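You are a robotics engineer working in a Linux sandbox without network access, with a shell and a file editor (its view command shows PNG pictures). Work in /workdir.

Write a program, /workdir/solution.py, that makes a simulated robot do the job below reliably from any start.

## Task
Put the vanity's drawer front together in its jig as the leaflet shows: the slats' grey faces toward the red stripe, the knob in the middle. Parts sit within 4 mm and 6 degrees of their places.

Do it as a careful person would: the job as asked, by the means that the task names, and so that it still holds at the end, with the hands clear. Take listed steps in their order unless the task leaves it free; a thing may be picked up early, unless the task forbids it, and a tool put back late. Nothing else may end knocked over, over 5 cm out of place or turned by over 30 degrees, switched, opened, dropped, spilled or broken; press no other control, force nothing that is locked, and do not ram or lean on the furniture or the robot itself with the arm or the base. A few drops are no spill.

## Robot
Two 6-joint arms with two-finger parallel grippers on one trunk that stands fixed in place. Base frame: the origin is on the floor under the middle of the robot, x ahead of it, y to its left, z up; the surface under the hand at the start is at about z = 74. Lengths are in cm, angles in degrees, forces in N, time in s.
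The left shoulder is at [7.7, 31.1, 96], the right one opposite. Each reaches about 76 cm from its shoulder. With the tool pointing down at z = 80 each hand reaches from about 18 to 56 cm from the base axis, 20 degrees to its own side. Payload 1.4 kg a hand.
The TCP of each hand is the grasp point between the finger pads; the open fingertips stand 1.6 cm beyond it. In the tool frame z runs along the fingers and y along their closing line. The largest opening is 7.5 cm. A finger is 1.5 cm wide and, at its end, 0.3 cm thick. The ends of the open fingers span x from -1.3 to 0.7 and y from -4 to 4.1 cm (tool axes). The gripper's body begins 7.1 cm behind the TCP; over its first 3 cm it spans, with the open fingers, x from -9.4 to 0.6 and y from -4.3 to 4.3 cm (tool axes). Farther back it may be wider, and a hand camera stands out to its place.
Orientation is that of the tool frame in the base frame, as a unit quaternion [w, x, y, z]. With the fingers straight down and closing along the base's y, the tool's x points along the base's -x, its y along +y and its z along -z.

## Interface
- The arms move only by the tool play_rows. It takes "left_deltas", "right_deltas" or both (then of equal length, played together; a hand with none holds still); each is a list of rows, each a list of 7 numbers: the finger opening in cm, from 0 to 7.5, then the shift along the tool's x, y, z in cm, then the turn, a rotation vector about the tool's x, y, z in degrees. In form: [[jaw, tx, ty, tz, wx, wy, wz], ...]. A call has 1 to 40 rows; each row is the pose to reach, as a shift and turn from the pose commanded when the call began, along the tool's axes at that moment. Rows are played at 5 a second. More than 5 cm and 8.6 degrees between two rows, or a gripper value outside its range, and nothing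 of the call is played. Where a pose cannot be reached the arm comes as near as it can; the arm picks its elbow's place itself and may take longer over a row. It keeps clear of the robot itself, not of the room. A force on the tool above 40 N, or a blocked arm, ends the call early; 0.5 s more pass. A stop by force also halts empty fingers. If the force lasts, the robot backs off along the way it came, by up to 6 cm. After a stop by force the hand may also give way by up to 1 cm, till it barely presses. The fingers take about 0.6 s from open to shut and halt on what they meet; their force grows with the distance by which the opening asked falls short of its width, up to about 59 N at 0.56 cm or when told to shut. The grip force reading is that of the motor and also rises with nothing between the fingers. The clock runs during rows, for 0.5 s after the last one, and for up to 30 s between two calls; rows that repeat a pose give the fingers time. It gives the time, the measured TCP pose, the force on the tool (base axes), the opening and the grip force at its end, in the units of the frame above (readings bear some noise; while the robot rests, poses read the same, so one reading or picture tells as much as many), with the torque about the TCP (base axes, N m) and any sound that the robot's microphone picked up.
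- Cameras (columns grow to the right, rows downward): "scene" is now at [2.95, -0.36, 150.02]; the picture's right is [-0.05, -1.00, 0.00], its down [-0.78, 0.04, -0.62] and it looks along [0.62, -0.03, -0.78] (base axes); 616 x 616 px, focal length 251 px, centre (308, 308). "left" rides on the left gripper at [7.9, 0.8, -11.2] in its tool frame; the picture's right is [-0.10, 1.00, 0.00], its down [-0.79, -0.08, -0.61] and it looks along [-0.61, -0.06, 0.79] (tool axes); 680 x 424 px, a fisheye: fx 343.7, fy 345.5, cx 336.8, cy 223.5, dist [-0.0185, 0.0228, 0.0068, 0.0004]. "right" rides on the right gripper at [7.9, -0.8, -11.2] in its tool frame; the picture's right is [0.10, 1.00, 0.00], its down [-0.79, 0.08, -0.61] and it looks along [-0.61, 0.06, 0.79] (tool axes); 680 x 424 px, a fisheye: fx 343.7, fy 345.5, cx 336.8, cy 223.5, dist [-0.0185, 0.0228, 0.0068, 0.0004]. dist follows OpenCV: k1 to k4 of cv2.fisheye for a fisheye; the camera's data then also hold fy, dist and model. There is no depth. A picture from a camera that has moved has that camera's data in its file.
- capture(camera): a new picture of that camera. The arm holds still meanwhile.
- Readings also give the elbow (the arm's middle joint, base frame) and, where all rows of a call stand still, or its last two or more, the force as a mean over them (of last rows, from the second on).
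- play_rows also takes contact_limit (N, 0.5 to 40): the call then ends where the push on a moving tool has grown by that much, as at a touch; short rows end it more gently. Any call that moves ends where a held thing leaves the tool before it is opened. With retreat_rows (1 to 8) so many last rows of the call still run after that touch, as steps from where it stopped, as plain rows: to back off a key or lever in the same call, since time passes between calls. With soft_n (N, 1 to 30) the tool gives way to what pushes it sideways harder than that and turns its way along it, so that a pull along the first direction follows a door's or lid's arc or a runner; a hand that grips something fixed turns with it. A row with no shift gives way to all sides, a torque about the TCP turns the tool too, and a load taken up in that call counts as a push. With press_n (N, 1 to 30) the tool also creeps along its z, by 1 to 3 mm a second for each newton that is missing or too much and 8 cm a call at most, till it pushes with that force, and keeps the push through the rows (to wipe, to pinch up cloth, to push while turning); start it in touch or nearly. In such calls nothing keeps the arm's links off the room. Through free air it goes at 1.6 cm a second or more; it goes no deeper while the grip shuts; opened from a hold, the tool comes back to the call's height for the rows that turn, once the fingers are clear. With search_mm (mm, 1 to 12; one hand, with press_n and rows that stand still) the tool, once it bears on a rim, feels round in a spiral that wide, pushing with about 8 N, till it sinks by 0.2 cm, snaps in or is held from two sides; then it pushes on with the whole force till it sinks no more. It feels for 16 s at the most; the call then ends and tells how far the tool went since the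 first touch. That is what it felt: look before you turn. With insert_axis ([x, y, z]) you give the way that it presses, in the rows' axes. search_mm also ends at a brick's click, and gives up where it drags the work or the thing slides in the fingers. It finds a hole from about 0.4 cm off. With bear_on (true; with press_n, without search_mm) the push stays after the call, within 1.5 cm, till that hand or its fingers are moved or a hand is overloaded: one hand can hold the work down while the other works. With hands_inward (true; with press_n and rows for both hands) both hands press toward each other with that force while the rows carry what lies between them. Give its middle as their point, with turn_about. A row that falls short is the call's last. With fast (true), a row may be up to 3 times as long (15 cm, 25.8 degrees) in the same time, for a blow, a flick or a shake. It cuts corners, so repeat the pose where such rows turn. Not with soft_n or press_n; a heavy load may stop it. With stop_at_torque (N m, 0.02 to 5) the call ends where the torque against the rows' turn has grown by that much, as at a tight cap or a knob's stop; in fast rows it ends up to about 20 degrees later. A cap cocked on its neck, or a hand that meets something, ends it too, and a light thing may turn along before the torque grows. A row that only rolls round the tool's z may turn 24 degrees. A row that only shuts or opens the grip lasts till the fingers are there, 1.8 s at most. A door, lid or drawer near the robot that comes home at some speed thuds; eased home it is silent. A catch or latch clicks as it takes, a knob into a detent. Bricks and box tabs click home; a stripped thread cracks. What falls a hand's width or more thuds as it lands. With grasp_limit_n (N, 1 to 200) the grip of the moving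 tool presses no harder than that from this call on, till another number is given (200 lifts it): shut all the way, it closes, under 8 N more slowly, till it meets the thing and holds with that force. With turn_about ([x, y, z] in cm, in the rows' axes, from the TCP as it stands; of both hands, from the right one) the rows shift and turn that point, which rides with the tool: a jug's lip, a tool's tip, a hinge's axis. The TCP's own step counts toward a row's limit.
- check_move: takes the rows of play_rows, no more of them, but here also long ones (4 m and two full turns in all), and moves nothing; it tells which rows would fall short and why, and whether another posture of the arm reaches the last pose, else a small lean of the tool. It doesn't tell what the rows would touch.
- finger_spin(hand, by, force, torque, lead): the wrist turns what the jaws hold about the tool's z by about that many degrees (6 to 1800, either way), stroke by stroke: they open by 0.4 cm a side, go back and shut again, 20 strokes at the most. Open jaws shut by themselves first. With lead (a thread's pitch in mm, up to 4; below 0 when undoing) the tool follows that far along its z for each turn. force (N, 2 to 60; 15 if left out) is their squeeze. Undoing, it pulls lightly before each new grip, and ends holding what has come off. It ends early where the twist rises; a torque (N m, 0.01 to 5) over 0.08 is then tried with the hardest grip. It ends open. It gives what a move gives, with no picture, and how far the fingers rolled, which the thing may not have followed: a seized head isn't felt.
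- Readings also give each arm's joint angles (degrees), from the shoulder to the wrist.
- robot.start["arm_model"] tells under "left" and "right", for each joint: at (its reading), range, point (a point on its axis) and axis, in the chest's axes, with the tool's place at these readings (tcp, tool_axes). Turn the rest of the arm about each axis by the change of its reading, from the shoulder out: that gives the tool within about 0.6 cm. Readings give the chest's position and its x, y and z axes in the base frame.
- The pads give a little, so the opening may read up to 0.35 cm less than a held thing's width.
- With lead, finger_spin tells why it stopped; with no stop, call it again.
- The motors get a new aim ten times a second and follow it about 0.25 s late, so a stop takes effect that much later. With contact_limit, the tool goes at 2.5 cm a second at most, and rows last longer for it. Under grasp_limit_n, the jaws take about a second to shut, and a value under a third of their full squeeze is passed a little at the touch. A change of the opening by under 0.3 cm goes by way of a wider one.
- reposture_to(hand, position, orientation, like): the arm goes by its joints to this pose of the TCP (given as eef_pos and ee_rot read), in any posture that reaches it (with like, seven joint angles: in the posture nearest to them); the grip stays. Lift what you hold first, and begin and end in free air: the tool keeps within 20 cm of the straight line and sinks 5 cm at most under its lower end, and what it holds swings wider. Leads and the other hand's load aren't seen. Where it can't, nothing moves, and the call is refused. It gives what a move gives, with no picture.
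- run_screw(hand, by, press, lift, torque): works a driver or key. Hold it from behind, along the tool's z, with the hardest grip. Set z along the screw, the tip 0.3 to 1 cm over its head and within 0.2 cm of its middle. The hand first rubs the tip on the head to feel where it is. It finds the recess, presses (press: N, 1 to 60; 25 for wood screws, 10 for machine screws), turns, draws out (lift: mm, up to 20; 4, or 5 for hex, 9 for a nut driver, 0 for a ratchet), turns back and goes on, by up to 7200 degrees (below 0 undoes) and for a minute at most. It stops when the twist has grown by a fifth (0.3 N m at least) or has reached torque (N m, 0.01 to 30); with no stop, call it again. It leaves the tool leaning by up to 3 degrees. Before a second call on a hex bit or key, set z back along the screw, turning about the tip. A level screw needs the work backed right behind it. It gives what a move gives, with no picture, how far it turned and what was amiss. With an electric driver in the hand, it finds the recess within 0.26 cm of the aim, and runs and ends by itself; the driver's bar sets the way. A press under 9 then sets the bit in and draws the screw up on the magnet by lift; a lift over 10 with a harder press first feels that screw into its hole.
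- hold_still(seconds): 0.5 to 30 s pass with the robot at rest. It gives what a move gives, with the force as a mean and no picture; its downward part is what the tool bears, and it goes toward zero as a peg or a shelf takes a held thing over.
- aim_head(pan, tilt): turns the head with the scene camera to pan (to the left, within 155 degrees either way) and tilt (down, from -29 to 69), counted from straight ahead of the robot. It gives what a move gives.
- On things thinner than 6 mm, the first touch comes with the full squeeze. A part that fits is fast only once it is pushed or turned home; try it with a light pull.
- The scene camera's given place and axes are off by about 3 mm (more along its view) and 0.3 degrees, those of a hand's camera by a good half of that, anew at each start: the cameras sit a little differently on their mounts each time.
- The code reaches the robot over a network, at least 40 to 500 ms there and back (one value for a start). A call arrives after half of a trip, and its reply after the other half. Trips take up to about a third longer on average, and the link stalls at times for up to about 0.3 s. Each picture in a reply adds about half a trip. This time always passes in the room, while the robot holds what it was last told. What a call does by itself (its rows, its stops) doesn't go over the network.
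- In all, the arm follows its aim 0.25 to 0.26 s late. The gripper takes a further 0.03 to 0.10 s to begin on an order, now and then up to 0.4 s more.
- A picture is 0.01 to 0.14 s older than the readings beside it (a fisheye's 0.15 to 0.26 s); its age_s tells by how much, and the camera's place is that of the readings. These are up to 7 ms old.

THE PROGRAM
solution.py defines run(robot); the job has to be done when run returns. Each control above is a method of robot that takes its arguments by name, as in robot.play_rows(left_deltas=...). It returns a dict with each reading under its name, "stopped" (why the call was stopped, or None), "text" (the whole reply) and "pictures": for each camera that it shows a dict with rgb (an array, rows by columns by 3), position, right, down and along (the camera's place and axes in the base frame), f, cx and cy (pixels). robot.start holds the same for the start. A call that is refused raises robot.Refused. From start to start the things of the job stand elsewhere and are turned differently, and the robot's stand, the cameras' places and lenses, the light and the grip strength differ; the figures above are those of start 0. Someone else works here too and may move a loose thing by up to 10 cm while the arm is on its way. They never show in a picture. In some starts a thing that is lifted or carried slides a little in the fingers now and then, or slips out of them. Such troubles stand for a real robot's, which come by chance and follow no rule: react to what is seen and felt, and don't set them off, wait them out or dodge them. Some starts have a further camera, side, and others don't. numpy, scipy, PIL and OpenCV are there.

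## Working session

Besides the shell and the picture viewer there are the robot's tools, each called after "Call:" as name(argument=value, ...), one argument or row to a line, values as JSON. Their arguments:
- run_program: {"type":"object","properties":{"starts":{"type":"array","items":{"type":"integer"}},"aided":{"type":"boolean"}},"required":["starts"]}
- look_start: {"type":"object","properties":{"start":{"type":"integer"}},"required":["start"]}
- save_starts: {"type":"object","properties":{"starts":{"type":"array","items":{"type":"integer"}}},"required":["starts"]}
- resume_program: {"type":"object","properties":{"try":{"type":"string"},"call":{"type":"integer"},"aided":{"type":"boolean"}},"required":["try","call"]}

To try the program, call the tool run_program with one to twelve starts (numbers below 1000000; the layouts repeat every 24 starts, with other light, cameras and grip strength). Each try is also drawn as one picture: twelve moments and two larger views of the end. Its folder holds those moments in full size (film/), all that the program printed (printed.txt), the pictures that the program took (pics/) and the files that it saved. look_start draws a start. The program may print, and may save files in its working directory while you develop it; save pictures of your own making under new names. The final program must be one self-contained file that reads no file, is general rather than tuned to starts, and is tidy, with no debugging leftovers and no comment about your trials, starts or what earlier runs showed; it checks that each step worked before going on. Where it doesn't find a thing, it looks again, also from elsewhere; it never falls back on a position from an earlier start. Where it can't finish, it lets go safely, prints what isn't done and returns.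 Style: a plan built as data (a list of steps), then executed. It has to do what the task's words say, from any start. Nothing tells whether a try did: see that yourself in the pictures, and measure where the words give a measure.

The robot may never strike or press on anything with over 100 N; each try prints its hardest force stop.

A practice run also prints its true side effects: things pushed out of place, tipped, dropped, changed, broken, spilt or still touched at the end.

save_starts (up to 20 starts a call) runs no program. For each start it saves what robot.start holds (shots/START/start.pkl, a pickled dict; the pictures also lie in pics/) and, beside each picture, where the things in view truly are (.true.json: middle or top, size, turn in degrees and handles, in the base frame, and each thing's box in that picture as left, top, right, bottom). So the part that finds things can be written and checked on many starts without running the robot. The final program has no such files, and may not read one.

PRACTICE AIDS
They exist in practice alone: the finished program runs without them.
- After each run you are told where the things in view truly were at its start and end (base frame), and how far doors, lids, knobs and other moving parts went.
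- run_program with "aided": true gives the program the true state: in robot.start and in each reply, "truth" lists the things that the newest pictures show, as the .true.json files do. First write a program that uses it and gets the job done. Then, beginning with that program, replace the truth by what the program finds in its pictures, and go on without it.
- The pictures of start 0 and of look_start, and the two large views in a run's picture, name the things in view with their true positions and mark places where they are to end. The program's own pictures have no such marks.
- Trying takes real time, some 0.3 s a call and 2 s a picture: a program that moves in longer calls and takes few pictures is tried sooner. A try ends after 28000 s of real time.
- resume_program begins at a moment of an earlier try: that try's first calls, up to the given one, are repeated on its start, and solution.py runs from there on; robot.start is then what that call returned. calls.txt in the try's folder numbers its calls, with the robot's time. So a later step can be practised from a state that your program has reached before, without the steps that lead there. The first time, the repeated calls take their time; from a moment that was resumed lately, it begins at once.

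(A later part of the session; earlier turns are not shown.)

```bash
cd /workdir; cat dev/p1_geom.py dev/p1b_shapes.py dev/p2_view.py
```

```text
import itertools
from collections import namedtuple

import cv2
import numpy as np
from scipy.spatial import ConvexHull
from scipy.spatial.transform import Rotation

# ---------------------------------------------------------------- poses
# A pose is a 4 x 4 matrix. Lengths are in cm and angles in degrees. A twist is
# a shift and a rotation vector, both along the axes of the pose that it moves.


def rot(vector):
    return cv2.Rodrigues(np.radians(np.asarray(vector, float)))[0]


def rotvec(matrix):
    return Rotation.from_matrix(matrix[:3, :3]).as_rotvec(degrees=True)


def pose(shift=(0, 0, 0), turn=(0, 0, 0)):
    out = np.eye(4)
    out[:3, :3], out[:3, 3] = rot(turn), shift
    return out


def inv(a):
    out = np.eye(4)
    out[:3, :3], out[:3, 3] = a[:3, :3].T, -a[:3, :3].T @ a[:3, 3]
    return out


def twist(a):
    return np.r_[a[:3, 3], rotvec(a)]


def apply(a, points):
    return np.asarray(points, float) @ a[:3, :3].T + a[:3, 3]


def unit(v):
    return v / np.maximum(np.linalg.norm(v, axis=-1, keepdims=True), 1e-9)


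def heading_of(a):
    return np.degrees(np.arctan2(a[1, 0], a[0, 0]))


def tool_pose(point, heading=0.0, pitch=0.0):
    """Fingers down, the camera facing along heading, then leant forward by pitch."""
    return pose(point, (0, 0, heading)) @ pose(turn=(0, 180 - pitch, 0))


# ---------------------------------------------------------------- shapes
# Every thing has x across it (its front is at -x), y along it and z up.

TABLE, WOOD, RED, GREY, SHADED, DARK, BACKDROP, METAL, HAND = range(9)


class Shape:
    """Convex pieces, with their edges cut into short segments."""

    def __init__(self, pieces, step=1.3):
        self.corners = [np.asarray(points, float) for points, _ in pieces]
        planes, paints, ends, normals, self.first = [], [], [], [], []
        for points, (_, paint) in zip(self.corners, pieces):
            hull = ConvexHull(points).equations
            faces = hull[np.unique(hull.round(5) + 0.0, axis=0, return_index=True)[1]]
            self.first.append(len(planes))
            planes += list(faces)
            paints += [paint(face[:3]) if callable(paint) else paint for face in faces]
            on_face = np.abs(points @ faces[:, :3].T + faces[:, 3]) < 1e-4
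            for i, j in itertools.combinations(range(len(points)), 2):
                shared = np.flatnonzero(on_face[i] & on_face[j])
                length = np.linalg.norm(points[i] - points[j])
                if len(shared) == 2 and length > 0.38 and paints[-1] < METAL:
                    cuts = np.linspace(points[i], points[j], max(round(length / step), 3 if length > 2.5 else 1) + 1)
                    ends += list(zip(cuts[:-1], cuts[1:]))
                    normals += [faces[shared, :3]] * (len(cuts) - 1)
        self.planes, self.paints = np.array(planes), np.array(paints)
        self.ends, self.normals = np.reshape(ends, (-1, 2, 3)), np.reshape(normals, (-1, 2, 3))
        self.points = np.vstack(self.corners)
        self.low, self.high = self.points.min(0), self.points.max(0)

    def cast(self, origin, rays):
        """How far each ray runs before it meets the shape, and the face that it meets."""
        reach, face = np.full(len(rays), np.inf), np.zeros(len(rays), int)
        with np.errstate(divide="ignore", invalid="ignore"):
            slabs = (np.array([self.low, self.high])[:, None] - origin) / rays
            near = np.flatnonzero(slabs.min(0).max(1) <= slabs.max(0).min(1))
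            slope = rays[near] @ self.planes[:, :3].T
            run = -(self.planes[:, :3] @ origin + self.planes[:, 3]) / slope
        entering, leaving = np.where(slope < 0, run, -np.inf), np.where(slope >= 0, run, np.inf)
        for a, b in zip(self.first, self.first[1:] + [len(self.planes)]):
            enter = entering[:, a:b].max(1)
            hit = (enter < leaving[:, a:b].min(1)) & (enter > 0) & (enter < reach[near])
            reach[near[hit]] = enter[hit]
            face[near[hit]] = a + entering[hit, a:b].argmax(1)
        return reach, face


def box(xs, ys, zs):
    return np.array(list(itertools.product(xs, ys, zs)), float)


def bevelled(thickness, width, height, bevel):
    half = np.array([thickness, width, height]) / 2
    return np.vstack([box(*[(-h, h) for h in half - bevel * (1 - axis)]) for axis in np.eye(3)])


def rings(*sections):
    """Points of a round piece about the x axis; each section is (x, radius)."""
    angles = np.arange(10) * np.pi / 5
    return np.array([(x, radius * np.cos(a), radius * np.sin(a)) for x, radius in sections for a in angles])


HEIGHT, SLAT_WIDTH, RAIL_HEIGHT = 9.8, 3.2, 4.5
STRIP_FLOOR, RAIL_TOP, GROOVE_FLOOR = 1.2, 5.93, 4.03


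def jig_pieces():
    """The jig with the bottom rail in it: base, stripe, groove floor, cleats, walls, ends, webs and tabs."""
    base, top = 1.43, RAIL_TOP
    pieces = [(box((-4, 4.05), (-12.5, 12.5), (0, base)), WOOD),
              (box((-3.78, -2.93), (-11, 11), (base, base + 0.02)), RED),
              (box((-0.42, 0.42), (-11.46, 11.46), (base, GROOVE_FLOOR)), DARK)]
    for s in (-1, 1):
        pieces += [(box((s * 1.04, s * 2.87), (-11, 11), (base, 3.19)), WOOD),
                   (box((s * 0.42, s * 1.02), (-11.9, 11.9), (base, top)), lambda n, s=s: DARK if n[0] * s < -0.9 else GREY),
                   (box((-0.42, 0.42), (s * 11.46, s * 11.9), (base, top)), lambda n, s=s: DARK if n[1] * s < -0.9 else GREY),
                   (box((-0.42, 0.42), (s * 8.12, s * 8.57), (base, top)), lambda n: GREY if n[2] > 0.5 else DARK),
                   (box((-1.2, 1.2), (s * 12.5, s * 15), (0, 0.3)), METAL)]
    return pieces


def finger_pieces(side):
    """A finger with some margin, from its inner face outward; it only serves to tell what is hidden."""
    sections = [(1.6, -0.7, 0.9, 0.35), (-1.75, -3.9, 1.05, 0.8), (-3.5, -5.7, 1.1, 1.5), (-7.3, -5.7, 1.2, 2.7)]
    slices = [box((near, far), (-0.08 * side, thick * side), (z,)) for z, near, far, thick in sections]
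    return [(np.vstack(pair), HAND) for pair in zip(slices, slices[1:])]


def board(face):
    return bevelled(0.8, SLAT_WIDTH, HEIGHT, 0.16), lambda n: WOOD if n[0] > 0.9 else face


SHAPES = {
    "jig": Shape(jig_pieces()),
    "strip": Shape([(box((-3.5, 3.5), (-12.5, 12.5), (0, STRIP_FLOOR)), WOOD)]
                   + [(box((s * 0.45, s * 2.0), (-12.5, 12.5), (STRIP_FLOOR, 2.6)), WOOD) for s in (-1, 1)]),
    "slat": Shape([board(GREY)]),
    "knob slat": Shape([board(SHADED), (rings((-0.4, 1.0), (-1.9, 0.7)), METAL),
                        (rings((-1.8, 0.9), (-2.1, 1.55), (-2.6, 1.6), (-3.25, 0.8)), METAL)]),
    "stile": Shape([(box((-1, 1), (-1.9, 1.9), (-3, 3)), GREY), (bevelled(0.84, 2.86, HEIGHT, 0.16), WOOD)]),
    "top rail": Shape([(box((-1, 1), (-11.9, 11.9), (-RAIL_HEIGHT / 2, RAIL_HEIGHT / 2)), GREY)]),
}
FINGERS = {side: Shape(finger_pieces(side)) for side in (-1, 1)}
PALM = Shape([(box((-9.4, 1.2), (-6, 6), (-10.5, -6.6)), HAND)])


# ---------------------------------------------------------------- pictures

TABLE_Z = 74.0
# log(R/G), log(B/G) of each material and their spread, with the table's green as the reference
TINTS = {TABLE: (-0.19, -0.13, 0.05), WOOD: (0.22, -0.42, 0.085), RED: (0.85, -0.25, 0.2), GREY: (0.04, -0.07, 0.05)}


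class Thing:
    """A pose relative to a parent, with a shape if it can be seen."""

    def __init__(self, shape=None, local=np.eye(4), parent=None, name=""):
        self.shape, self.local, self.parent, self.name = shape, local.copy(), parent, name

    @property
    def world(self):
        return self.local if self.parent is None else self.parent.world @ self.local

    def lineage(self):
        return [self] + (self.parent.lineage() if self.parent else [])

    def distance(self, point):
        """From a point of the base frame to the box round this thing."""
        local = apply(inv(self.world), point)
        return np.linalg.norm(local - np.clip(local, self.shape.low, self.shape.high))

    def attach(self, parent):
        self.local, self.parent = self.world if parent is None else inv(parent.world) @ self.world, parent


def camera_pose(picture):
    out = pose(picture["position"])
    axes = np.array([picture["right"], picture["down"], picture["along"]], float).T
    out[:3, :3] = Rotation.from_matrix(axes).as_matrix()
    return out


class View:
    """A picture, its lens, and for each pixel how likely each material is."""

    def __init__(self, picture, camera=None, blinds=()):
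        self.camera, self.blinds = camera or Thing(local=camera_pose(picture)), list(blinds)
        self.focal = np.array([picture["f"], picture.get("fy", picture["f"])])
        self.centre = np.array([picture["cx"], picture["cy"]]) - 0.5
        self.dist = picture.get("dist")
        self.rgb = np.asarray(picture["rgb"], np.float32)
        self.size = np.array(self.rgb.shape[1::-1])
        logs = np.log(cv2.GaussianBlur(self.rgb, (0, 0), 0.7) + 4)
        tint = logs[..., [0, 2]] - logs[..., [1]]
        green = (tint[..., 0] < -0.09) & (tint[..., 1] < -0.02) & (logs[..., 1] > 3.4)
        self.table_level = np.median(logs[green, 1]) if green.sum() > 2000 else 4.1
        if green.sum() > 2000:
            tint -= np.clip(np.median(tint[green], axis=0) - TINTS[TABLE][:2], -0.12, 0.12).astype(np.float32)
        self.level = logs[..., 1] - self.table_level
        odds = np.zeros(self.rgb.shape[:2] + (METAL,), np.float32)
        for paint, (red, blue, spread) in TINTS.items():
            odds[..., paint] = (1 + ((tint - np.float32([red, blue])) ** 2).sum(2) / spread ** 2 / 4) ** -3
        odds /= odds.sum(2, keepdims=True) + 1e-4
        white = np.clip((self.level - 0.7) / 0.25, 0, 0.75)
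        odds[..., BACKDROP] = np.maximum(odds[..., TABLE], odds[..., GREY] * white)
        odds[..., GREY] *= 1 - white
        odds[..., SHADED] = np.maximum(odds[..., GREY], np.clip((-0.4 - self.level) / 0.4, 0, 1))
        odds[..., GREY] *= np.clip((self.level + 0.35) / 0.3, 0.1, 1)
        odds[..., DARK] = np.clip((0.35 - self.level) / 0.4, 0.05, 1)
        self.odds = odds

    def bend(self, angle):
        return angle * (1 + sum(k * angle ** (2 * i + 2) for i, k in enumerate(self.dist)))

    def pixels(self, points):
        """Where points of the base frame show in the picture."""
        local = apply(inv(self.camera.world), points)
        if self.dist is None:
            return local[..., :2] / np.maximum(local[..., 2:], 0.1) * self.focal + self.centre
        off_axis = np.linalg.norm(local[..., :2], axis=-1, keepdims=True) + 1e-9
        angle = np.minimum(np.arctan2(off_axis, local[..., 2:]), 1.5)
        return local[..., :2] / off_axis * self.bend(angle) * self.focal + self.centre

    def rays(self, pixels):
        flat = (np.asarray(pixels, float) - self.centre) / self.focal
        local = np.c_[flat, np.ones(len(flat))]
        if self.dist is not None:
            radius = np.linalg.norm(flat, axis=1) + 1e-9
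            angle = np.interp(radius, self.bend(np.linspace(0, 1.5, 300)), np.linspace(0, 1.5, 300))
            local = np.c_[flat * (np.sin(angle) / radius)[:, None], np.cos(angle)]
        return unit(local) @ self.camera.world[:3, :3].T

    def inside(self, pixels, margin=3):
        return ((pixels > margin) & (pixels < self.size - 1 - margin)).all(-1)

    def cast(self, pixels, things):
        """What the model puts at these pixels: distance, material, normal and index of the thing."""
        origin, rays = self.camera.world[:3, 3], self.rays(pixels)
        reach = np.where(rays[:, 2] < -0.01, (TABLE_Z - origin[2]) / np.minimum(rays[:, 2], -0.01), 1e4) + 1.0
        paint, normal, owner = np.full(len(rays), BACKDROP), np.tile([0, 0, 1.0], (len(rays), 1)), np.full(len(rays), -1)
        for index, thing in enumerate(list(things) + self.blinds):
            at = thing.world
            run, face = thing.shape.cast(apply(inv(at), origin), rays @ at[:3, :3])
            hit = run < reach
            reach[hit], paint[hit], owner[hit] = run[hit], thing.shape.paints[face[hit]], index
            normal[hit] = thing.shape.planes[face[hit], :3] @ at[:3, :3].T
        return reach, paint, normal, owner


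def sample(image, pixels):
    flat = pixels.reshape(len(pixels), -1, 2).astype(np.float32)
    layers = [cv2.remap(np.ascontiguousarray(image[..., i:i + 4]), flat, None, cv2.INTER_LINEAR,
                        borderMode=cv2.BORDER_REPLICATE).reshape(*pixels.shape[:-1], -1)
              for i in range(0, image.shape[2], 4)]
    return np.concatenate(layers, axis=-1)


# ---------------------------------------------------------------- fitting shapes to pictures


class Edges:
    """The edge segments that a view should show, and the steps in colour found near each."""

    PEAKS = 4

    def __init__(self, view, things, fitted, radius):
        self.view, origin = view, view.camera.world[:3, 3]
        ends, owner, source = [], [], []
        for index, thing in enumerate(things):
            if thing in fitted:
                shape = thing.shape
                facing = np.einsum("nkd,nd->nk", shape.normals, apply(inv(thing.world), origin) - shape.ends[:, 0]) > 0
                sharp = np.einsum("nd,nd->n", shape.normals[:, 0], shape.normals[:, 1]) < 0.5
                shown = np.flatnonzero((facing.sum(1) == 1) | (facing.all(1) & sharp))
                ends.append(apply(thing.world, shape.ends[shown]))
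                owner += [index] * len(shown)
                source += list(shown)
        ends, owner, source = np.vstack(ends), np.array(owner, int), np.array(source, int)
        tips, points = view.pixels(ends), ends.mean(1)
        middle, span = view.pixels(points), tips[:, 1] - tips[:, 0]
        normal = unit(span[:, ::-1] * (1, -1))
        keep = view.inside(middle, 5) & (np.linalg.norm(span, axis=1) > 1.2)
        points, owner, source, middle, span, normal = (a[keep] for a in (points, owner, source, middle, span, normal))

        offsets = (-4, -1, 1, 4)
        reach, paint, facet, _ = (a.reshape(len(offsets), len(points), *a.shape[1:]) for a in view.cast(
            np.vstack([middle + k * normal for k in offsets]), things))
        own = np.linalg.norm(points - origin, axis=1)
        slack = 0.25 + 4 * own / view.focal[0]
        keep = (reach[1:3].max(0) > own - 0.5 * slack) & (np.abs(reach[1:3] - own).min(0) < 1.5 * slack)
        keep &= (reach[1:3].min(0) > own - 3 * slack) & (paint.max(0) < METAL)
        same = (paint[1] == paint[2]) | np.isin(paint[1:3], (GREY, SHADED)).all(0)
        apart = np.abs(reach[1] - reach[2]) > 2 * slack
        keep &= ~same | apart | ((facet[1] * facet[2]).sum(1) < 0.75)
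        self.points, self.owner, self.source = points[keep], owner[keep], source[keep]
        self.middle, self.normal, self.paint = middle[keep], normal[keep], paint[1:3, keep]
        self.trust = np.where(same[keep], 0.15, np.where((self.paint == DARK).any(0), 0.4, 1.0))
        self.trust *= np.minimum(1, np.linalg.norm(span[keep], axis=1) / 8)
        self.shift, self.strength = np.zeros((2, len(self.points), self.PEAKS))
        if len(self.points):
            self._search(span[keep], radius)

    def _search(self, span, radius):
        steps = np.arange(-radius - 3, radius + 3.1, 0.5)
        grid = (self.middle[:, None, None] + steps[None, :, None, None] * self.normal[:, None, None]
                + np.linspace(-0.4, 0.4, 6)[None, None, :, None] * span[:, None, None])
        colour, odds = sample(self.view.rgb, grid).mean(2), sample(self.view.odds, grid).mean(2)
        rows = np.arange(len(grid))
        change = colour[:, 8:-4] - colour[:, 4:-8]
        light = change.mean(2)
        step = np.sqrt(light ** 2 + 3 * ((change - light[..., None]) ** 2).sum(2)) / (colour[:, 6:-6].mean(2) + 30)
        match = 1.0
        for side, (near, far) in enumerate(((slice(2, -10), slice(-12)), (slice(10, -2), slice(12, None)))):
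            paint, other = self.paint[side], self.paint[1 - side]
            there = np.maximum(odds[rows, near, paint], odds[rows, far, paint])
            backdrop = 0.35 - 0.15 * odds[rows, far, other]
            match = match * np.maximum(0.04 + there, np.where(paint == BACKDROP, 1, 0)[:, None] * backdrop)
        left, here, right = step[:, :-2], step[:, 1:-1], step[:, 2:]
        score = np.where((here >= left) & (here > right), (match * step ** 2 / (step ** 2 + 0.09 ** 2))[:, 1:-1], 0)
        exact = steps[7:-7] + 0.25 * (left - right) / np.minimum(left - 2 * here + right, -1e-9)
        best = np.argsort(-score, axis=1)[:, :self.PEAKS]
        self.strength = np.take_along_axis(score, best, 1)
        self.shift = np.where(self.strength > 0, np.take_along_axis(exact, best, 1), 0)

    def slopes(self, things, free):
        """Pixels that each segment moves across itself for each component of each free twist."""
        nudge = 0.02 * np.eye(3)
        across = np.stack([((self.view.pixels(self.points + d) - self.middle) * self.normal).sum(1) for d in nudge], 1)
        across /= 0.02
        out = []
        for thing in free:
            carried = np.array([thing in other.lineage() for other in things], float)[self.owner]
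            sign = carried - (thing in self.view.camera.lineage())
            local = across @ thing.world[:3, :3] * sign[:, None]
            out += [local, np.radians(np.cross(apply(inv(thing.world), self.points), local))]
        return np.hstack(out)

    def support(self, index):
        """The share of a thing's edges that the picture bears out, and how much edge there is to judge by."""
        mine = self.owner == index
        found = ((np.abs(self.shift) < 1.6) & (self.strength > 0.1)).any(1)
        return (self.trust * found)[mine].sum() / max(self.trust[mine].sum(), 1e-6), self.trust[mine].sum()


def evidence(views, things, thing):
    """How strongly the views speak for this thing being just where it is, as a log likelihood."""
    edges = [Edges(view, things, [thing], 3) for view in views]
    return sum(e.trust @ np.log(1 + (e.strength * np.exp(-0.5 * (e.shift / 0.9) ** 2)).sum(1) / 0.05) for e in edges)


def fit(views, things, free, fitted=None, radii=(8, 4, 3), priors=None):
    """Moves the free things, each within its spread (six numbers), till their edges lie on those of the views."""
    fitted = things if fitted is None else fitted
    priors = {thing: (priors or {}).get(thing, thing.local.copy()) for thing in free}
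    spread = np.concatenate([np.maximum(s, 1e-4) for s in free.values()])
    dice = np.random.default_rng(0)
    for radius in radii:
        edges = [Edges(view, things, fitted, radius) for view in views]
        slopes = np.vstack([e.slopes(things, free) for e in edges]) * spread
        shift, strength, trust = (np.concatenate([getattr(e, key) for e in edges]) for key in ("shift", "strength", "trust"))
        drift = np.concatenate([twist(inv(priors[thing]) @ thing.local) for thing in free]) / spread

        def weigh(moves, blur):
            return strength * np.exp(-0.5 * ((shift - (moves @ slopes.T)[..., None]) / blur) ** 2)

        def merit(moves, blur):
            return (trust * np.log(0.05 + weigh(moves, blur).sum(-1))).sum(-1) - 0.5 * ((moves + drift) ** 2).sum(-1)

        def settle(move, blurs):
            for blur in blurs:
                share = weigh(move, blur)
                share /= 0.05 + share.sum(1, keepdims=True)
                weight = trust / blur ** 2
                normal = slopes.T @ (slopes * (weight * share.sum(1))[:, None]) + np.eye(len(spread))
                move = np.linalg.solve(normal, slopes.T @ (weight * (share * shift).sum(1)) - drift)
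            return move

        moves = [settle(np.zeros(len(spread)), np.geomspace(radius / 2, 0.8, 8))]
        if radius > 4:
            moves.append(settle(np.zeros(len(spread)), (1.5, 1.2, 1, 0.8, 0.8)))
            narrow = np.linalg.cholesky(np.linalg.inv(
                slopes.T @ slopes / max(len(slopes), 1) * len(spread) / (0.6 * radius) ** 2 + np.eye(len(spread))))
            trials = dice.standard_normal((300, len(spread))) @ narrow.T
            moves += [settle(move, (2.5, 2, 1.6, 1.2, 1, 0.8)) for move in trials[np.argsort(-merit(trials, 2.5))[:10]]]
        move = moves[int(np.argmax(merit(np.array(moves), 0.9)))]
        for thing, step in zip(free, (move * spread).reshape(-1, 6)):
            thing.local = thing.local @ pose(step[:3], step[3:])
    edges = [Edges(view, things, fitted, 3) for view in views]
    support = {}
    for index, thing in enumerate(things):
        share, amount = np.array([e.support(index) for e in edges]).T
        support[thing] = float(share @ amount / (amount.sum() + 1.0))
    return support
```

```bash
cd /workdir; cat dev/p3_find.py dev/p4_arm.py
```

```text
# ---------------------------------------------------------------- finding things


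def marks(*rows):
    """Points that show a material, or with a weight below 0 don't: each row is (material, weight, xs, ys, zs)."""
    groups = [(box(xs, ys, zs), paint, weight) for paint, weight, xs, ys, zs in rows]
    return (np.vstack([g[0] for g in groups]), np.concatenate([[g[1]] * len(g[0]) for g in groups]),
            np.concatenate([[g[2] / len(g[0])] * len(g[0]) for g in groups]) / sum(abs(g[2]) for g in groups))


ALONG = np.linspace(-1, 1, 9)
MARKS = {
    "jig": marks((RED, 3, [-3.35], 10 * ALONG, [1.45]), (GREY, 1, [-1], 11 * ALONG, [4.8]),
                 (WOOD, 1, [-2], 10 * ALONG, [3.2]), (TABLE, 1, [-6], 11 * ALONG, [0])),
    "strip": marks((WOOD, 3, [-2.9], 11.7 * ALONG, [1.2]), (WOOD, 3, [-1.3], 11.7 * ALONG, [2.6]),
                   (TABLE, 2, [-5], 11 * ALONG, [0]), (TABLE, 1, [-2.5], [-14.2, 14.2], [0.6])),
    "top rail": marks((GREY, 3, [0.2], 11 * ALONG, [2.25]), (GREY, 3, [-1], 11 * ALONG, [0]),
                      (TABLE, 2, [-2.4], 11 * ALONG, [-2.25]), (TABLE, 2, [2.4], 11 * ALONG, [2.25]),
                      (TABLE, 1, [0], [-14, 14], [1])),
    "slat": marks((GREY, 3, [-0.4], [-1.2, 0, 1.2], [1.6, 3, 4.3]), (GREY, 1, [-0.4], [-1.25, 1.25], [-2, -0.5]),
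                  (GREY, -2, [0], [-2.6, 2.6], [-2, 0, 2, 4])),
    "stile": marks((GREY, 3, [-1], [-1.5, 0, 1.5], [-1.8, 0.5, 2.4]), (WOOD, 2, [-0.4], [-1, 0, 1], [3.7, 4.4]),
                   (GREY, -2, [0], [-3.1, 3.1], [-2, 0, 2])),
}
REST_HEIGHT = {"jig": 0, "strip": 0, "top rail": RAIL_HEIGHT / 2}
ON_TABLE = np.array([1, 1, 0, 0, 0, 4.0])


def likeness(view, template, places):
    """How well each of these poses (n x 4 x 4) puts the marks on their materials, from 0 to 1."""
    points, paints, weights = template
    pixels = view.pixels(np.einsum("nij,kj->nki", places[:, :3, :3], points) + places[:, None, :3, 3])
    column, row = np.moveaxis(np.clip(pixels.round().astype(int), 0, view.size - 1), -1, 0)
    odds = view.odds[row, column, paints]
    odds = np.where(view.inside(pixels, 0), np.where(weights < 0, 1 - odds, odds), 0.3)
    return np.exp(np.log(0.1 + 0.9 * odds) @ np.abs(weights))


def spread_over(centre, xs, ys, headings):
    turns = np.array([pose(turn=(0, 0, h)) for h in headings])
    places = np.repeat(turns[None], len(xs) * len(ys), 0)
    places[..., :3, 3] = box(xs, ys, [0])[:, None]
    return centre @ places.reshape(-1, 4, 4)


def search_table(view, kind, count=1, avoid=()):
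    """The best places for this kind of thing anywhere on the table, with their likeness."""
    template = MARKS[kind]
    cells = box(np.arange(18, 74, 0.7), np.arange(-62, 62, 1.5), [TABLE_Z + REST_HEIGHT[kind]])
    key = (template[0][4:5], template[1][4:5], np.ones(1))
    places = np.array([pose(turn=(0, 0, h)) for h in range(-85, 90, 5)])
    seeds = np.repeat(np.eye(4)[None], len(cells), 0)
    seeds[:, :3, 3] = cells
    places = np.concatenate([seeds[likeness(view, key, seeds @ turn) > 0.3] @ turn for turn in places])
    score, found, taken = likeness(view, template, places), [], list(avoid)
    for _ in range(count):
        for other in taken:
            score[(np.abs(apply(inv(other), places[:, :3, 3])[:, :2]) < (5, 16)).all(1)] = 0
        if not score.any():
            break
        near = spread_over(places[score.argmax()], 0.7 * ALONG, 1.6 * ALONG, 4 * ALONG)
        fine = likeness(view, template, near)
        found.append((near[fine.argmax()], fine.max()))
        taken.append(found[-1][0])
    return found


def search_near(view, thing):
    """Moves a thing on the table to where it best fits the view, if that is clearly better; returns its likeness."""
    template, place = MARKS[thing.name], thing.world
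    before = likeness(view, template, place[None])[0]
    for xs, ys, headings in ((np.arange(-12, 12.1, 0.6), np.arange(-12, 12.1, 1.5), np.arange(-24, 25, 4)),
                             (0.6 * ALONG, 1.6 * ALONG, 3 * ALONG)):
        places = spread_over(place, xs, ys, headings)
        score = likeness(view, template, places)
        place = places[score.argmax()]
    if score.max() > before + 0.03:
        thing.local = place
    return max(before, score.max())


def search_strip(view, strip):
    """The parts that seem to stand in a strip."""
    places = spread_over(pose((0, 0, STRIP_FLOOR + HEIGHT / 2)), [0], np.arange(-11.6, 11.7, 0.1), [0])
    kinds, parts = ("slat", "stile"), []
    score = np.array([likeness(view, MARKS[kind], strip.world @ places) for kind in kinds])
    score = cv2.blur(score, (5, 1))
    while score.max() > 0.5:
        kind, index = np.unravel_index(score.argmax(), score.shape)
        part = Thing(SHAPES[kinds[kind]], places[index], strip, kinds[kind])
        if part.name == "slat" and roughness(view, part) > 0.12:
            part.name, part.shape = "knob slat", SHAPES["knob slat"]
        parts.append(part)
        score[:, max(index - 30, 0):index + 31] = 0
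    return parts


def roughness(view, slat):
    """How uneven the brightness is round the middle of a slat's face; a shiny knob makes it very uneven."""
    points = box([-0.4], np.linspace(-0.9, 0.9, 12), np.linspace(-1.6, 1.2, 16))
    level = sample(view.level[..., None], view.pixels(apply(slat.world, points))[None])[0, :, 0]
    return np.std(level - points @ np.linalg.lstsq(points, level, rcond=None)[0])


# ---------------------------------------------------------------- arms

FULLY_OPEN = 7.5


class Trouble(Exception):
    """A step did not go as it should; the text says what was seen or felt."""


class Chain:
    """The six joints of an arm."""

    USED = [0, 1, 3, 4, 5, 6]

    def __init__(self, model, chest):
        self.zero, limits = np.array(model["at"])[self.USED], np.array(model["range"])[self.USED]
        self.low, self.high = limits[:, 0] + (6, 6, 24, 6, 6, 6), limits[:, 1] - 6
        self.points = apply(chest, np.array(model["point"])[self.USED])
        self.axes = unit(np.array(model["axis"])[self.USED] @ chest[:3, :3].T)
        self.home = chest @ pose(model["tcp"], rotvec(np.transpose(model["tool_axes"])))

    def forward(self, joints):
        """The tool's pose, and its twist in base axes for one degree of each joint."""
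        carried, points, axes = np.eye(4), [], []
        for point, axis, angle in zip(self.points, self.axes, joints - self.zero):
            points.append(apply(carried, point))
            axes.append(carried[:3, :3] @ axis)
            turn = rot(axis * angle)
            carried = carried @ np.block([[turn, (point - turn @ point)[:, None]], [0, 0, 0, 1]])
        tool = carried @ self.home
        return tool, np.c_[np.radians(np.cross(axes, tool[:3, 3] - points)), axes].T

    def solve(self, goal, joints, slack=0.0):
        """Joint angles near the given ones that put the tool at the goal, or None."""
        scale = np.array([1, 1, 1, 0.35, 0.35, 0.35])
        for _ in range(40):
            tool, slopes = self.forward(joints)
            error = np.r_[goal[:3, 3] - tool[:3, 3], rotvec(goal[:3, :3] @ tool[:3, :3].T)] * scale
            if np.linalg.norm(error) < 0.003:
                return joints
            slopes = slopes * scale[:, None]
            step = np.linalg.solve(slopes.T @ slopes + 2e-4 * np.eye(6), slopes.T @ error)
            joints = np.clip(joints + step * min(1, 20 / np.abs(step).max()), self.low - slack, self.high + slack)
        return None


class Arm:
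    """Moves a hand to true poses, allowing for the offsets of its joint readings and for their sag and friction."""

    FADING = np.array([1, -0.88, 0.76, -0.64, 0.52, -0.41, 0.31, -0.22, 0.14, -0.07, 0, 0])
    SHAKE = np.array([0.36, 0.68, -0.65, 0.68, 0.58, 0.5])

    def __init__(self, robot, side):
        self.robot, self.side, self.reply = robot, side, robot.start
        chest = pose(robot.start["chest position"], rotvec(np.transpose(robot.start["chest axes"])))
        self.chain = Chain(robot.start["arm_model"][side], chest)
        self.command, self.opening = self.read_pose(), FULLY_OPEN
        self.offsets, self.sag = np.zeros(6), np.zeros(6)
        self.tool, self.held, self.travel = Thing(local=self.command), None, np.inf
        self.camera = Thing(local=inv(self.command) @ camera_pose(robot.start["pictures"][side]), parent=self.tool)
        self.update(robot.start)
        self.aim = self.joints

    def read(self, name):
        return self.reply[f"{self.side}_{name}"]

    def read_pose(self):
        return pose(self.read("eef_pos"), Rotation.from_quat(np.roll(self.read("ee_rot"), -1)).as_rotvec(degrees=True))

    def update(self, reply):
        self.reply = reply
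        rough = np.array(self.read("joint angles"))[Chain.USED]
        exact = self.chain.solve(self.read_pose(), rough, slack=30)
        self.joints = (rough if exact is None else exact) + self.offsets
        before, self.tool.local = self.tool.local, self.chain.forward(self.joints)[0]
        self.travel += np.abs(twist(inv(before) @ self.tool.local) * (1, 1, 1, 0.3, 0.3, 0.3)).sum()

    def play(self, path, **options):
        """Plays rows of true joint angles; returns why the call was stopped, if it was."""
        for first in range(0, len(path), 40):
            part = path[first:first + 40]
            poses = [self.chain.forward(joints - self.offsets + self.sag)[0] for joints in part]
            rows = [[float(self.opening), *map(float, twist(inv(self.command) @ p))] for p in poses]
            self.update(self.robot.play_rows(**{f"{self.side}_deltas": rows}, **options))
            self.command, self.aim = poses[-1], part[-1]
            if self.reply["stopped"]:
                self.aim = self.joints
                self.command = self.chain.forward(self.joints - self.offsets + self.sag)[0]
                return self.reply["stopped"]
        return None

    def route(self, goals, speed):
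        """Joint rows along straight lines through the goals, or by the joints where a line is out of reach."""
        path, joints = [], self.aim
        for goal in goals:
            start, end = self.chain.forward(joints)[0], self.chain.solve(goal, joints)
            if end is None:
                raise Trouble(f"the {self.side} arm does not reach {goal[:3, 3].round()}")
            way = twist(inv(start) @ goal)
            count = int(max(np.linalg.norm(way[:3]) / speed, np.linalg.norm(way[3:]) / (1.6 * speed))) + 1
            shares = np.arange(1, count + 1) / count
            shares = 0.6 * shares + 0.2 * (1 - np.cos(np.pi * shares))
            line = [joints]
            for share in shares:
                line.append(self.chain.solve(start @ pose(way[:3] * share, way[3:] * share), line[-1], slack=3))
                if line[-1] is None:
                    line = list(np.linspace(joints, end, 2 * count + 1))
                    break
            path, joints = path + line[1:], line[-1]
        return path

    def reaches(self, *goals):
        return all(self.chain.solve(goal, self.aim) is not None for goal in goals)

    def within_reach(self, goal, back):
        """The goal, drawn back in this direction as far as the arm needs it."""
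        for length in range(0, 16):
            if self.reaches(pose(np.multiply(back, length)) @ goal):
                break
        return pose(np.multiply(back, length)) @ goal

    def go(self, *goals, speed=3.2, settle=False):
        """A move through free air. To settle, a fading shake frees the joints of their friction."""
        path = self.route(goals, speed)
        stopped = self.play(path + list(path[-1] + np.outer(self.FADING if settle else [0], self.SHAKE)))
        if stopped:
            raise Trouble(f"the {self.side} arm was stopped: {stopped}")
        if settle:
            lag = self.aim - self.joints
            self.sag += lag * (0.3 if np.abs(lag).max() < 0.7 else 0.8)

    def ease(self, *goals, speed=0.3, sway=(0, 0, 0), wag=0, linger=0):
        """A slow move that may touch things. The joints tremble to stay free; the hand may sway, and wag about z."""
        path = self.route(goals, speed)
        path += [path[-1]] * linger
        swings = np.linalg.solve(self.chain.forward(path[-1])[1], np.transpose([[*sway, 0, 0, 0], [0] * 5 + [wag]]))
        path = [joints + 1.1 * (-1) ** (len(path) - row) * self.SHAKE + swings @ np.sin(row * np.pi / np.array([3, 4.5]))
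                for row, joints in enumerate(path)] + list(path[-1] + np.outer([0.85, -0.6, 0.4, -0.2, 0], self.SHAKE))
        stopped = self.play(path)
        if stopped:
            raise Trouble(f"the {self.side} arm was stopped: {stopped}")

    def grip(self, opening):
        self.opening = opening
        self.play([self.aim] * 3)

    def blinds(self):
        half = max(self.read("width"), 0) / 2
        fingers = [Thing(shape, pose((0, side * half, 0)), self.tool) for side, shape in FINGERS.items()]
        return fingers + [Thing(PALM, parent=self.tool)]

    def view(self):
        return View(self.robot.capture(camera=self.side)["pictures"][self.side], self.camera, self.blinds())

    def doubt(self):
        """How far the hand may be from where it is believed to be; this grows with the way since the last look."""
        return np.repeat([0.05, 0.12], 3) * (1 + min(self.travel, 50) / 10)

    def learn(self):
        """Takes the tool's pose, as a picture has corrected it, into the offsets of the joints."""
        joints = self.chain.solve(self.tool.local, self.joints, slack=30)
        if joints is not None:
            change = joints - self.joints
            self.offsets, self.aim, self.joints, self.travel = self.offsets + change, self.aim + change, joints, 0.0

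    def centre_camera(self, point):
        """This point of the held part lies midway between the fingers, which tells how the camera sits on the hand."""
        shift = pose((0, 0.7 * np.clip(apply(self.held.local, point)[1], -0.4, 0.4), 0))
        self.camera.local, self.held.local = inv(shift) @ self.camera.local, inv(shift) @ self.held.local
        self.tool.local = self.tool.local @ shift
        self.learn()
```

```bash
cd /workdir; cat dev/p5_job.py
```

```text
# ---------------------------------------------------------------- the job

# How a part is held: the grasp point on it, the hand's heading and its choice of pitches, the width
# between the fingers, and how far off the part may sit in them, held firm or after a slide (spreads
# of a twist in the part's axes).
Grip = namedtuple("Grip", "point heading pitches width play slide")
EDGE_PITCHES = (27, 30, 33, 36, 39, 24, 42, 45, 48, 52, 21)
GRIPS = {
    "stile": Grip((0, 0, 2.2), 0, EDGE_PITCHES, 3.8, (0.15, 0.15, 0.15, 0.5, 1.2, 0.5), (0.6, 0.15, 1, 0.6, 6, 0.5)),
    "slat": Grip((0, 0, 4.1), 0, EDGE_PITCHES, 3.2, (0.15, 0.15, 0.15, 0.5, 1.5, 0.6), (0.6, 0.15, 1, 0.6, 6, 0.6)),
    "knob slat": Grip((-2.55, 0, 0.1), 0, (52, 49, 55, 46), 3.0, (0.12, 0.15, 0.12, 1.0, 1.0, 0.2), (0.4, 0.2, 0.8, 1.5, 7, 0.3)),
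    "top rail": Grip((0, 0, 1.0), 90, (24, 18, 30), 2.0, (0.1, 0.3, 0.15, 1.0, 0.5, 0.4), (0.1, 0.8, 1, 7, 0.5, 0.4)),
}
CAMERA_BODY = (8.6, 0, -12.1)
SIDES = {"left": 1, "right": -1}
UP = np.array([0, 0, 1.0])
SEAT = GROOVE_FLOOR + HEIGHT / 2
DEPTH = RAIL_TOP - GROOVE_FLOOR
CAP = GROOVE_FLOOR + HEIGHT - DEPTH + RAIL_HEIGHT / 2
CARRY_Z = TABLE_Z + GROOVE_FLOOR + HEIGHT + 1.5
IN_SLOT = np.array([0.03, 0.4, 0.03, 0.5, 1.5, 0.5])
IN_GROOVE = np.array([0.03, 0.25, 0.2, 2.5, 1.5, 0.5])
SEEN = 0.5


def shifted(place, by):
    return pose(by) @ place


class Job:
    def __init__(self, robot):
        self.robot = robot
        self.arms = {side: Arm(robot, side) for side in SIDES}
        self.jig, self.rail, self.watcher = None, None, None
        self.strips, self.loose, self.placed = {}, [], []

    def things(self):
        held = [arm.held for arm in self.arms.values()]
        known = [self.jig, self.rail, *self.strips.values(), *self.loose, *self.placed, *held]
        return list(dict.fromkeys(thing for thing in known if thing))

    # ------------------------------------------------------------ looking

    def rest(self, arm):
        goal = tool_pose((29, 42 * SIDES[arm.side], 99), 0, 20)
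        if arm.tool.world[1, 3] * SIDES[arm.side] < 39 or arm.tool.world[0, 3] > 34:
            self.rise(arm, goal)

    def rise(self, arm, goal, **options):
        """Goes to a goal over everything that stands on the table."""
        start = arm.chain.forward(arm.aim)[0]
        hang = 2.0
        if arm.held:
            hang = arm.tool.world[2, 3] - apply(arm.held.world, arm.held.shape.points)[:, 2].min()
        over = [arm.within_reach(shifted(p, UP * (CARRY_Z + hang - p[2, 3])), (-1, 0, 0))
                for p in (start, goal) if p[2, 3] < CARRY_Z + hang - 0.5]
        arm.go(*over, goal, **options)

    def survey(self):
        """Finds the jig, the strips and the top rail with the head's camera."""
        for arm in self.arms.values():
            self.rest(arm)
        for head in (None, (0, 55), (20, 55), (-20, 55)):
            if head:
                self.robot.aim_head(pan=head[0], tilt=head[1])
            view = View(self.robot.capture(camera="scene")["pictures"]["scene"])

            def find(kind, count, avoid):
                found = [Thing(SHAPES[kind], place, name=kind)
                         for place, score in search_table(view, kind, count, avoid) if score > 0.7]
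                return [thing for thing in found if fit([view], [thing], {thing: ON_TABLE}, radii=(5, 3))[thing] > SEEN]

            self.jig = self.jig or next(iter(find("jig", 1, [])), None)
            if self.jig:
                strips = sorted(find("strip", 2, [self.jig.world]), key=lambda strip: -strip.world[1, 3])
                rails = find("top rail", 1, [self.jig.world])
                if len(strips) == 2 and rails:
                    self.strips, self.rail, self.loose = dict(zip(SIDES, strips)), rails[0], []
                    return
        raise Trouble("the jig, the two strips and the top rail were not all found")

    def look(self, arms, anchor, free=None, fitted=(), view=None, wide=False):
        """Fits the hands' poses and the free things to their pictures; the fit counts if the anchor is borne out."""
        if isinstance(arms, Arm):
            arms, view = [arms], [view or arms.view()]
        free = {**{arm.tool: arm.doubt() for arm in arms}, **(free or {})}
        before = {thing: thing.local for thing in free}
        fitted = [anchor, *fitted] + [thing for thing in free if thing.shape]
        radii = (24, 10, 4) if wide else (12, 6, 3) if max(arm.travel for arm in arms) > 12 else (7, 4, 3)
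        support = fit(view, self.things(), free, fitted, radii)
        if support[anchor] > SEEN:
            for arm in arms:
                arm.learn()
        else:
            for thing, local in before.items():
                thing.local = local
        return support

    def jig_vantage(self, arm, y):
        return arm.within_reach(self.jig.world @ tool_pose((-7.5, y, 22), 0, 22), (-1, 0, 0))

    def calibrate(self, arm):
        """The first look at the jig tells how far the hand truly is from where its joints read."""
        for y in (5, 0, 9):
            self.rise(arm, self.jig_vantage(arm, y * SIDES[arm.side]))
            view, before = arm.view(), arm.tool.local
            eye, steps = arm.camera.world, np.arange(-9, 9.1, 1.0)
            turns = np.array([eye @ pose(turn=turn) @ inv(eye) for turn in box(steps, steps, steps[::2])])
            arm.tool.local = inv(turns[likeness(view, MARKS["jig"], turns @ self.jig.world).argmax()]) @ before
            if self.look(arm, self.jig, {arm.tool: [0.7] * 3 + [2] * 3}, view=view, wide=True)[self.jig] > 0.65:
                return
            arm.tool.local = before
        raise Trouble(f"the {arm.side} hand's camera did not find the jig")

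    def inspect_strip(self, arm):
        """Looks at the strip on this arm's side and lists the parts in it."""
        strip = self.strips[arm.side]
        for y in (0, -1.5, 1.5):
            start = strip.world
            self.rise(arm, arm.within_reach(start @ tool_pose((-7, y, 17), 0, 33), -start[:3, 0]))
            view = arm.view()
            self.loose = [part for part in self.loose if part.parent is not strip]
            if search_near(view, strip) < 0.55:
                continue
            self.look(arm, strip, {strip: ON_TABLE}, view=view)
            parts = search_strip(view, strip)
            self.loose += parts
            support = self.look(arm, strip, {strip: ON_TABLE, **dict.fromkeys(parts, IN_SLOT)}, view=view)
            self.loose = [part for part in self.loose if part not in parts or support[part] > SEEN]
            if support[strip] > SEEN and np.linalg.norm((strip.world - start)[:2, 3]) < 4:
                return [part for part in parts if part in self.loose]
        raise Trouble(f"the {arm.side} strip was not found where it had been")

    # ------------------------------------------------------------ picking

    def choose_grip(self, arm, part, goal):
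        """The hand's pose in the part's axes that reaches both the part and the goal, with the camera in the clear."""
        grip, options = GRIPS[part.name], []
        for pitch in grip.pitches:
            hold = tool_pose(grip.point, grip.heading, pitch)
            if arm.reaches(part.world @ hold, shifted(part.world @ hold, 4 * UP), goal @ hold,
                           shifted(goal @ hold, (0.7, -1.2 * SIDES[arm.side], 0.7))):
                camera = apply(part.world @ hold, CAMERA_BODY)
                room = min(thing.distance(camera) for thing in self.things() if thing is not part)
                options.append((min(room, 3.8), hold))
        return max(options, key=lambda option: option[0])[1] if options else None

    def pick(self, arm, kind, goal):
        parts = [part for part in self.inspect_strip(arm) if part.name == kind]
        if not parts:
            raise Trouble(f"no {kind} stands in the {arm.side} strip")
        part = min(parts, key=lambda part: np.linalg.norm((part.world - goal)[:2, 3]))
        strip, hold = part.parent, self.choose_grip(arm, part, goal)
        if hold is None:
            raise Trouble(f"the {arm.side} arm cannot reach the {kind}")
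        arm.opening = GRIPS[kind].width + 2.2
        arm.go(part.world @ pose((-3.5, 0, 8.5 - hold[2, 3])) @ hold, settle=True)
        free = {strip: ON_TABLE * 0.3, part: IN_SLOT * (1, 0.3, 1, 1, 1, 1)}
        if self.look(arm, part, free, [other for other in self.loose if other.parent is strip])[part] < SEEN:
            raise Trouble(f"the {kind} is no longer where it was seen")
        grasp = part.world @ hold
        arm.go(shifted(grasp, 3.8 * UP), grasp, speed=1.5, settle=True)
        self.close_on(arm, part)
        arm.ease(shifted(arm.tool.world, 3 * UP), speed=0.6)

    def pick_rail(self, arm, goal):
        rail = self.rail
        for _ in range(3):
            if self.choose_grip(arm, rail, goal) is None:
                rail.local = rail.local @ pose(turn=(0, 0, 180))
            start, hold = rail.world, self.choose_grip(arm, rail, goal)
            if hold is None:
                raise Trouble("the arm cannot reach the top rail")
            arm.opening = 5.0
            self.rise(arm, arm.within_reach(start @ pose((0, -3, 12)) @ hold, -UP), settle=True)
            view = arm.view()
            if search_near(view, rail) < 0.55 or self.look(arm, rail, {rail: ON_TABLE}, view=view)[rail] < SEEN:
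                break
            if np.linalg.norm((rail.world - start)[:2, 3]) < 2.5 and arm.reaches(rail.world @ hold):
                arm.go(shifted(rail.world @ hold, 4 * UP), rail.world @ hold, speed=1.8, settle=True)
                self.close_on(arm, rail)
                arm.ease(shifted(arm.tool.world, 2 * UP), speed=0.6)
                return
        raise Trouble("the top rail was not found where it had been")

    def close_on(self, arm, part):
        arm.grip(0)
        width = GRIPS[part.name].width
        if abs(arm.read("width") - width + 0.1) > 0.45:
            found = arm.read("width")
            arm.grip(width + 2)
            raise Trouble(f"the fingers closed to {found} cm, not on the {part.name}")
        part.attach(arm.tool)
        part.local[1, 3] -= apply(part.local, GRIPS[part.name].point)[1]
        arm.held = part
        self.loose = [other for other in self.loose if other is not part]

    # ------------------------------------------------------------ placing

    def hand_for(self, arm, place):
        """The hand's pose that brings the held part to this place in the jig's axes."""
        return self.jig.world @ place @ inv(arm.held.local)

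    def in_jig(self, part):
        return inv(self.jig.world) @ part.world

    def watch_held(self, arm, scale=1.0):
        """Measures the held part against the jig, with the other hand's camera too if that is watching."""
        part, arms = arm.held, [arm] + [self.watcher] * (self.watcher is not None)
        views = [each.view() for each in arms]
        for view in views:
            view.blinds = [blind for each in arms for blind in each.blinds()]
        grip, before, guesses = GRIPS[part.name], part.local, []
        for spread, wide, head_start in ((np.multiply(grip.play, scale), False, 4), (grip.slide, True, 0)):
            part.local = before
            support = self.look(arms, self.jig, {part: spread}, self.placed, views, wide)
            guesses.append((evidence(views, self.things(), part) + head_start, part.local, support))
        _, part.local, support = max(guesses, key=lambda guess: guess[0])
        if min(support[part], support[self.jig]) < 0.4:
            raise Trouble(f"the held {part.name} could not be measured against the jig")

    def line_up(self, arm, place, hemmed_in):
        for _ in range(4):
            if hemmed_in:
                arm.ease(self.hand_for(arm, place), speed=0.5)
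                self.look(arm, self.jig, fitted=self.placed)
            else:
                arm.go(self.hand_for(arm, place), speed=1.5, settle=True)
                self.watch_held(arm, 0.6)
            error = twist(inv(place) @ self.in_jig(arm.held))
            if np.abs(error / (0.25, 0.2, 0.4, 1.2, 1.2, 1.2)).max() < 1:
                return
        raise Trouble(f"the {arm.held.name} could not be lined up")

    def enter(self, arm, place, depth, across, hemmed_in=False):
        """Brings the held part over its place and feels it in past the rim, which it meets this far above the place."""
        def at(height, aside=0):
            return self.hand_for(arm, shifted(place, (depth + height) * UP + np.multiply(aside, across)))

        sway = 0.12 * self.jig.world[:3, :3] @ across
        for asides in ((0,), (0, -0.25, 0.25), (0, -0.45, 0.45)):
            self.line_up(arm, shifted(place, (depth + 0.7) * UP), hemmed_in)
            for aside in asides:
                arm.ease(at(0.4, aside), at(-1.1, aside), speed=0.2, sway=sway)
                for push in (1.4, 2.0, None):
                    sunk = place[2, 3] + depth - self.in_jig(arm.held)[2, 3]
                    if sunk > 0.65:
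                        return
                    if push and (push < 2 or sunk > 0.2):
                        arm.ease(at(-push, aside), sway=1.6 * sway, wag=2.5, linger=12)
                arm.ease(at(0.7, aside), speed=0.5)
        raise Trouble(f"the {arm.held.name} did not go in")

    def seat(self, arm, home, push=0.5):
        arm.ease(self.hand_for(arm, shifted(home, -push * UP)), linger=2)

    def approach(self, arm, step, place):
        self.rise(arm, self.jig_vantage(arm, step.y))
        self.watch_held(arm)
        arm.centre_camera(GRIPS[step.part].point)
        arm.go(self.hand_for(arm, shifted(place, (-2.5, 0, 2))))

    def put_stile(self, arm, step):
        self.approach(arm, step, above(step))
        self.enter(arm, home_of(step), DEPTH, (1, 0.4, 0))
        self.seat(arm, home_of(step))
        self.release(arm, step, 1.5)
        arm.ease(arm.tool.world @ pose((0, 0, -3.5)), speed=0.8)

    def put_slat(self, arm, step):
        """The slat leans, so that a finger has room while its foot is slid up to its neighbour; let go, it stands up."""
        home, outward = home_of(step), np.sign(step.y)
        beside = shifted(home, (0, -0.5 * outward, 0))
        self.approach(arm, step, shifted(above(step), (0, -0.5 * outward, 0)))
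        self.enter(arm, beside, DEPTH, (1, 0, 0))
        self.seat(arm, beside)
        lift = (0.2 + np.clip(self.in_jig(arm.held)[2, 3] - home[2, 3], -0.2, 0.8)) * UP
        arm.ease(*[self.hand_for(arm, shifted(home, lift + (0, y * outward, 0))) for y in (-0.3, 0.45)])
        self.seat(arm, shifted(home, (0, 0.15 * outward, 0)), 0.3)
        self.release(arm, step, 0.5)
        arm.ease(shifted(arm.tool.world, 3.2 * (self.jig.world @ home)[:3, 2]), speed=0.6)

    def put_knob_slat(self, arm, step):
        home = home_of(step)
        self.rise(arm, self.hand_for(arm, shifted(above(step), (-2.5, 0, 0.5))), settle=True)
        self.watcher = self.arms["right"]
        self.rise(self.watcher, self.jig.world @ tool_pose((-11, -16, 25), 55, 40), settle=True)
        self.watch_held(arm)
        self.enter(arm, home, HEIGHT, (0, 1, 0))
        self.enter(arm, home, DEPTH, (1, 0, 0), hemmed_in=True)
        self.seat(arm, home)
        self.release(arm, step, 1.5)
        arm.ease(arm.tool.world @ pose((0, 0, -3.5)), speed=0.8)
        self.watcher = None

    def put_rail(self, arm, step):
        home, here = home_of(step), arm.tool.world
        goal = self.hand_for(arm, shifted(above(step), (-1, -2, 1.5)))
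        if abs(twist(inv(arm.held.world) @ self.jig.world)[5]) > 90:
            lifted = shifted(here, (goal[2, 3] - here[2, 3]) * UP)
            arm.go(lifted, tool_pose(lifted[:3, 3], 0, 20))
        self.rise(arm, goal)
        self.watcher = next(other for other in self.arms.values() if other is not arm)
        self.rise(self.watcher, self.jig.world @ tool_pose((-12, 6, 20), -10, 36), settle=True)
        self.watch_held(arm)
        self.enter(arm, home, DEPTH, (1.3, 0.4, 0))
        self.seat(arm, home, 0.8)
        self.release(arm, step, 2.0)
        arm.ease(shifted(arm.tool.world, 4 * UP), speed=0.8)
        self.watcher = None
        self.rest(arm)

    def release(self, arm, step, gap):
        part, arm.held = arm.held, None
        part.parent, part.local = self.jig, place_of(step)
        self.placed.append(part)
        arm.grip(GRIPS[part.name].width + gap)

    def check(self, arm, y):
        arm.opening = FULLY_OPEN
        self.rise(arm, arm.within_reach(self.jig.world @ tool_pose((-9, y / 2, 20), 0, 32), (-1, 0, 0)))
        part = self.placed[-1]
        nominal = part.local
        support = self.look(arm, self.jig, {part: IN_GROOVE}, self.placed)
        part.local = nominal
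        return support

    def do(self, step):
        arm = self.arms[step.hand]
        for other in self.arms.values():
            if other is not arm:
                self.rest(other)
        if arm.travel == np.inf:
            self.calibrate(arm)
        goal = self.jig.world @ above(step)
        if step.part == "top rail":
            self.pick_rail(arm, goal)
        else:
            self.pick(arm, step.part, goal)
        step.put(self, arm, step)
        self.check(self.arms["left"] if step.part == "top rail" else arm, step.y)


def place_of(step):
    return pose((0, step.y, CAP if step.part == "top rail" else SEAT))


def home_of(step):
    """Where the part is let go: at its place, a plain slat leaning on its inner foot toward the middle."""
    if step.part != "slat":
        return place_of(step)
    foot = pose((0, -np.sign(step.y) * SLAT_WIDTH / 2, -HEIGHT / 2))
    return place_of(step) @ foot @ pose(turn=(7 * np.sign(step.y), 0, 0)) @ inv(foot)


def above(step):
    return shifted(home_of(step), (1.2 + (HEIGHT if step.part == "knob slat" else DEPTH)) * UP)


Step = namedtuple("Step", "part hand y put")
PLAN = [
    Step("stile", "left", 10.01, Job.put_stile),
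    Step("stile", "right", -10.01, Job.put_stile),
    Step("slat", "right", -6.5, Job.put_slat),
    Step("slat", "left", 6.5, Job.put_slat),
    Step("slat", "left", 3.27, Job.put_slat),
    Step("slat", "right", -3.27, Job.put_slat),
    Step("knob slat", "left", 0.0, Job.put_knob_slat),
    Step("top rail", "right", 0.0, Job.put_rail),
]


def run(robot):
    job = Job(robot)
    try:
        job.survey()
        for step in PLAN:
            job.do(step)
        for arm in job.arms.values():
            job.rest(arm)
    except Trouble as trouble:
        print("Not done:", trouble)
```

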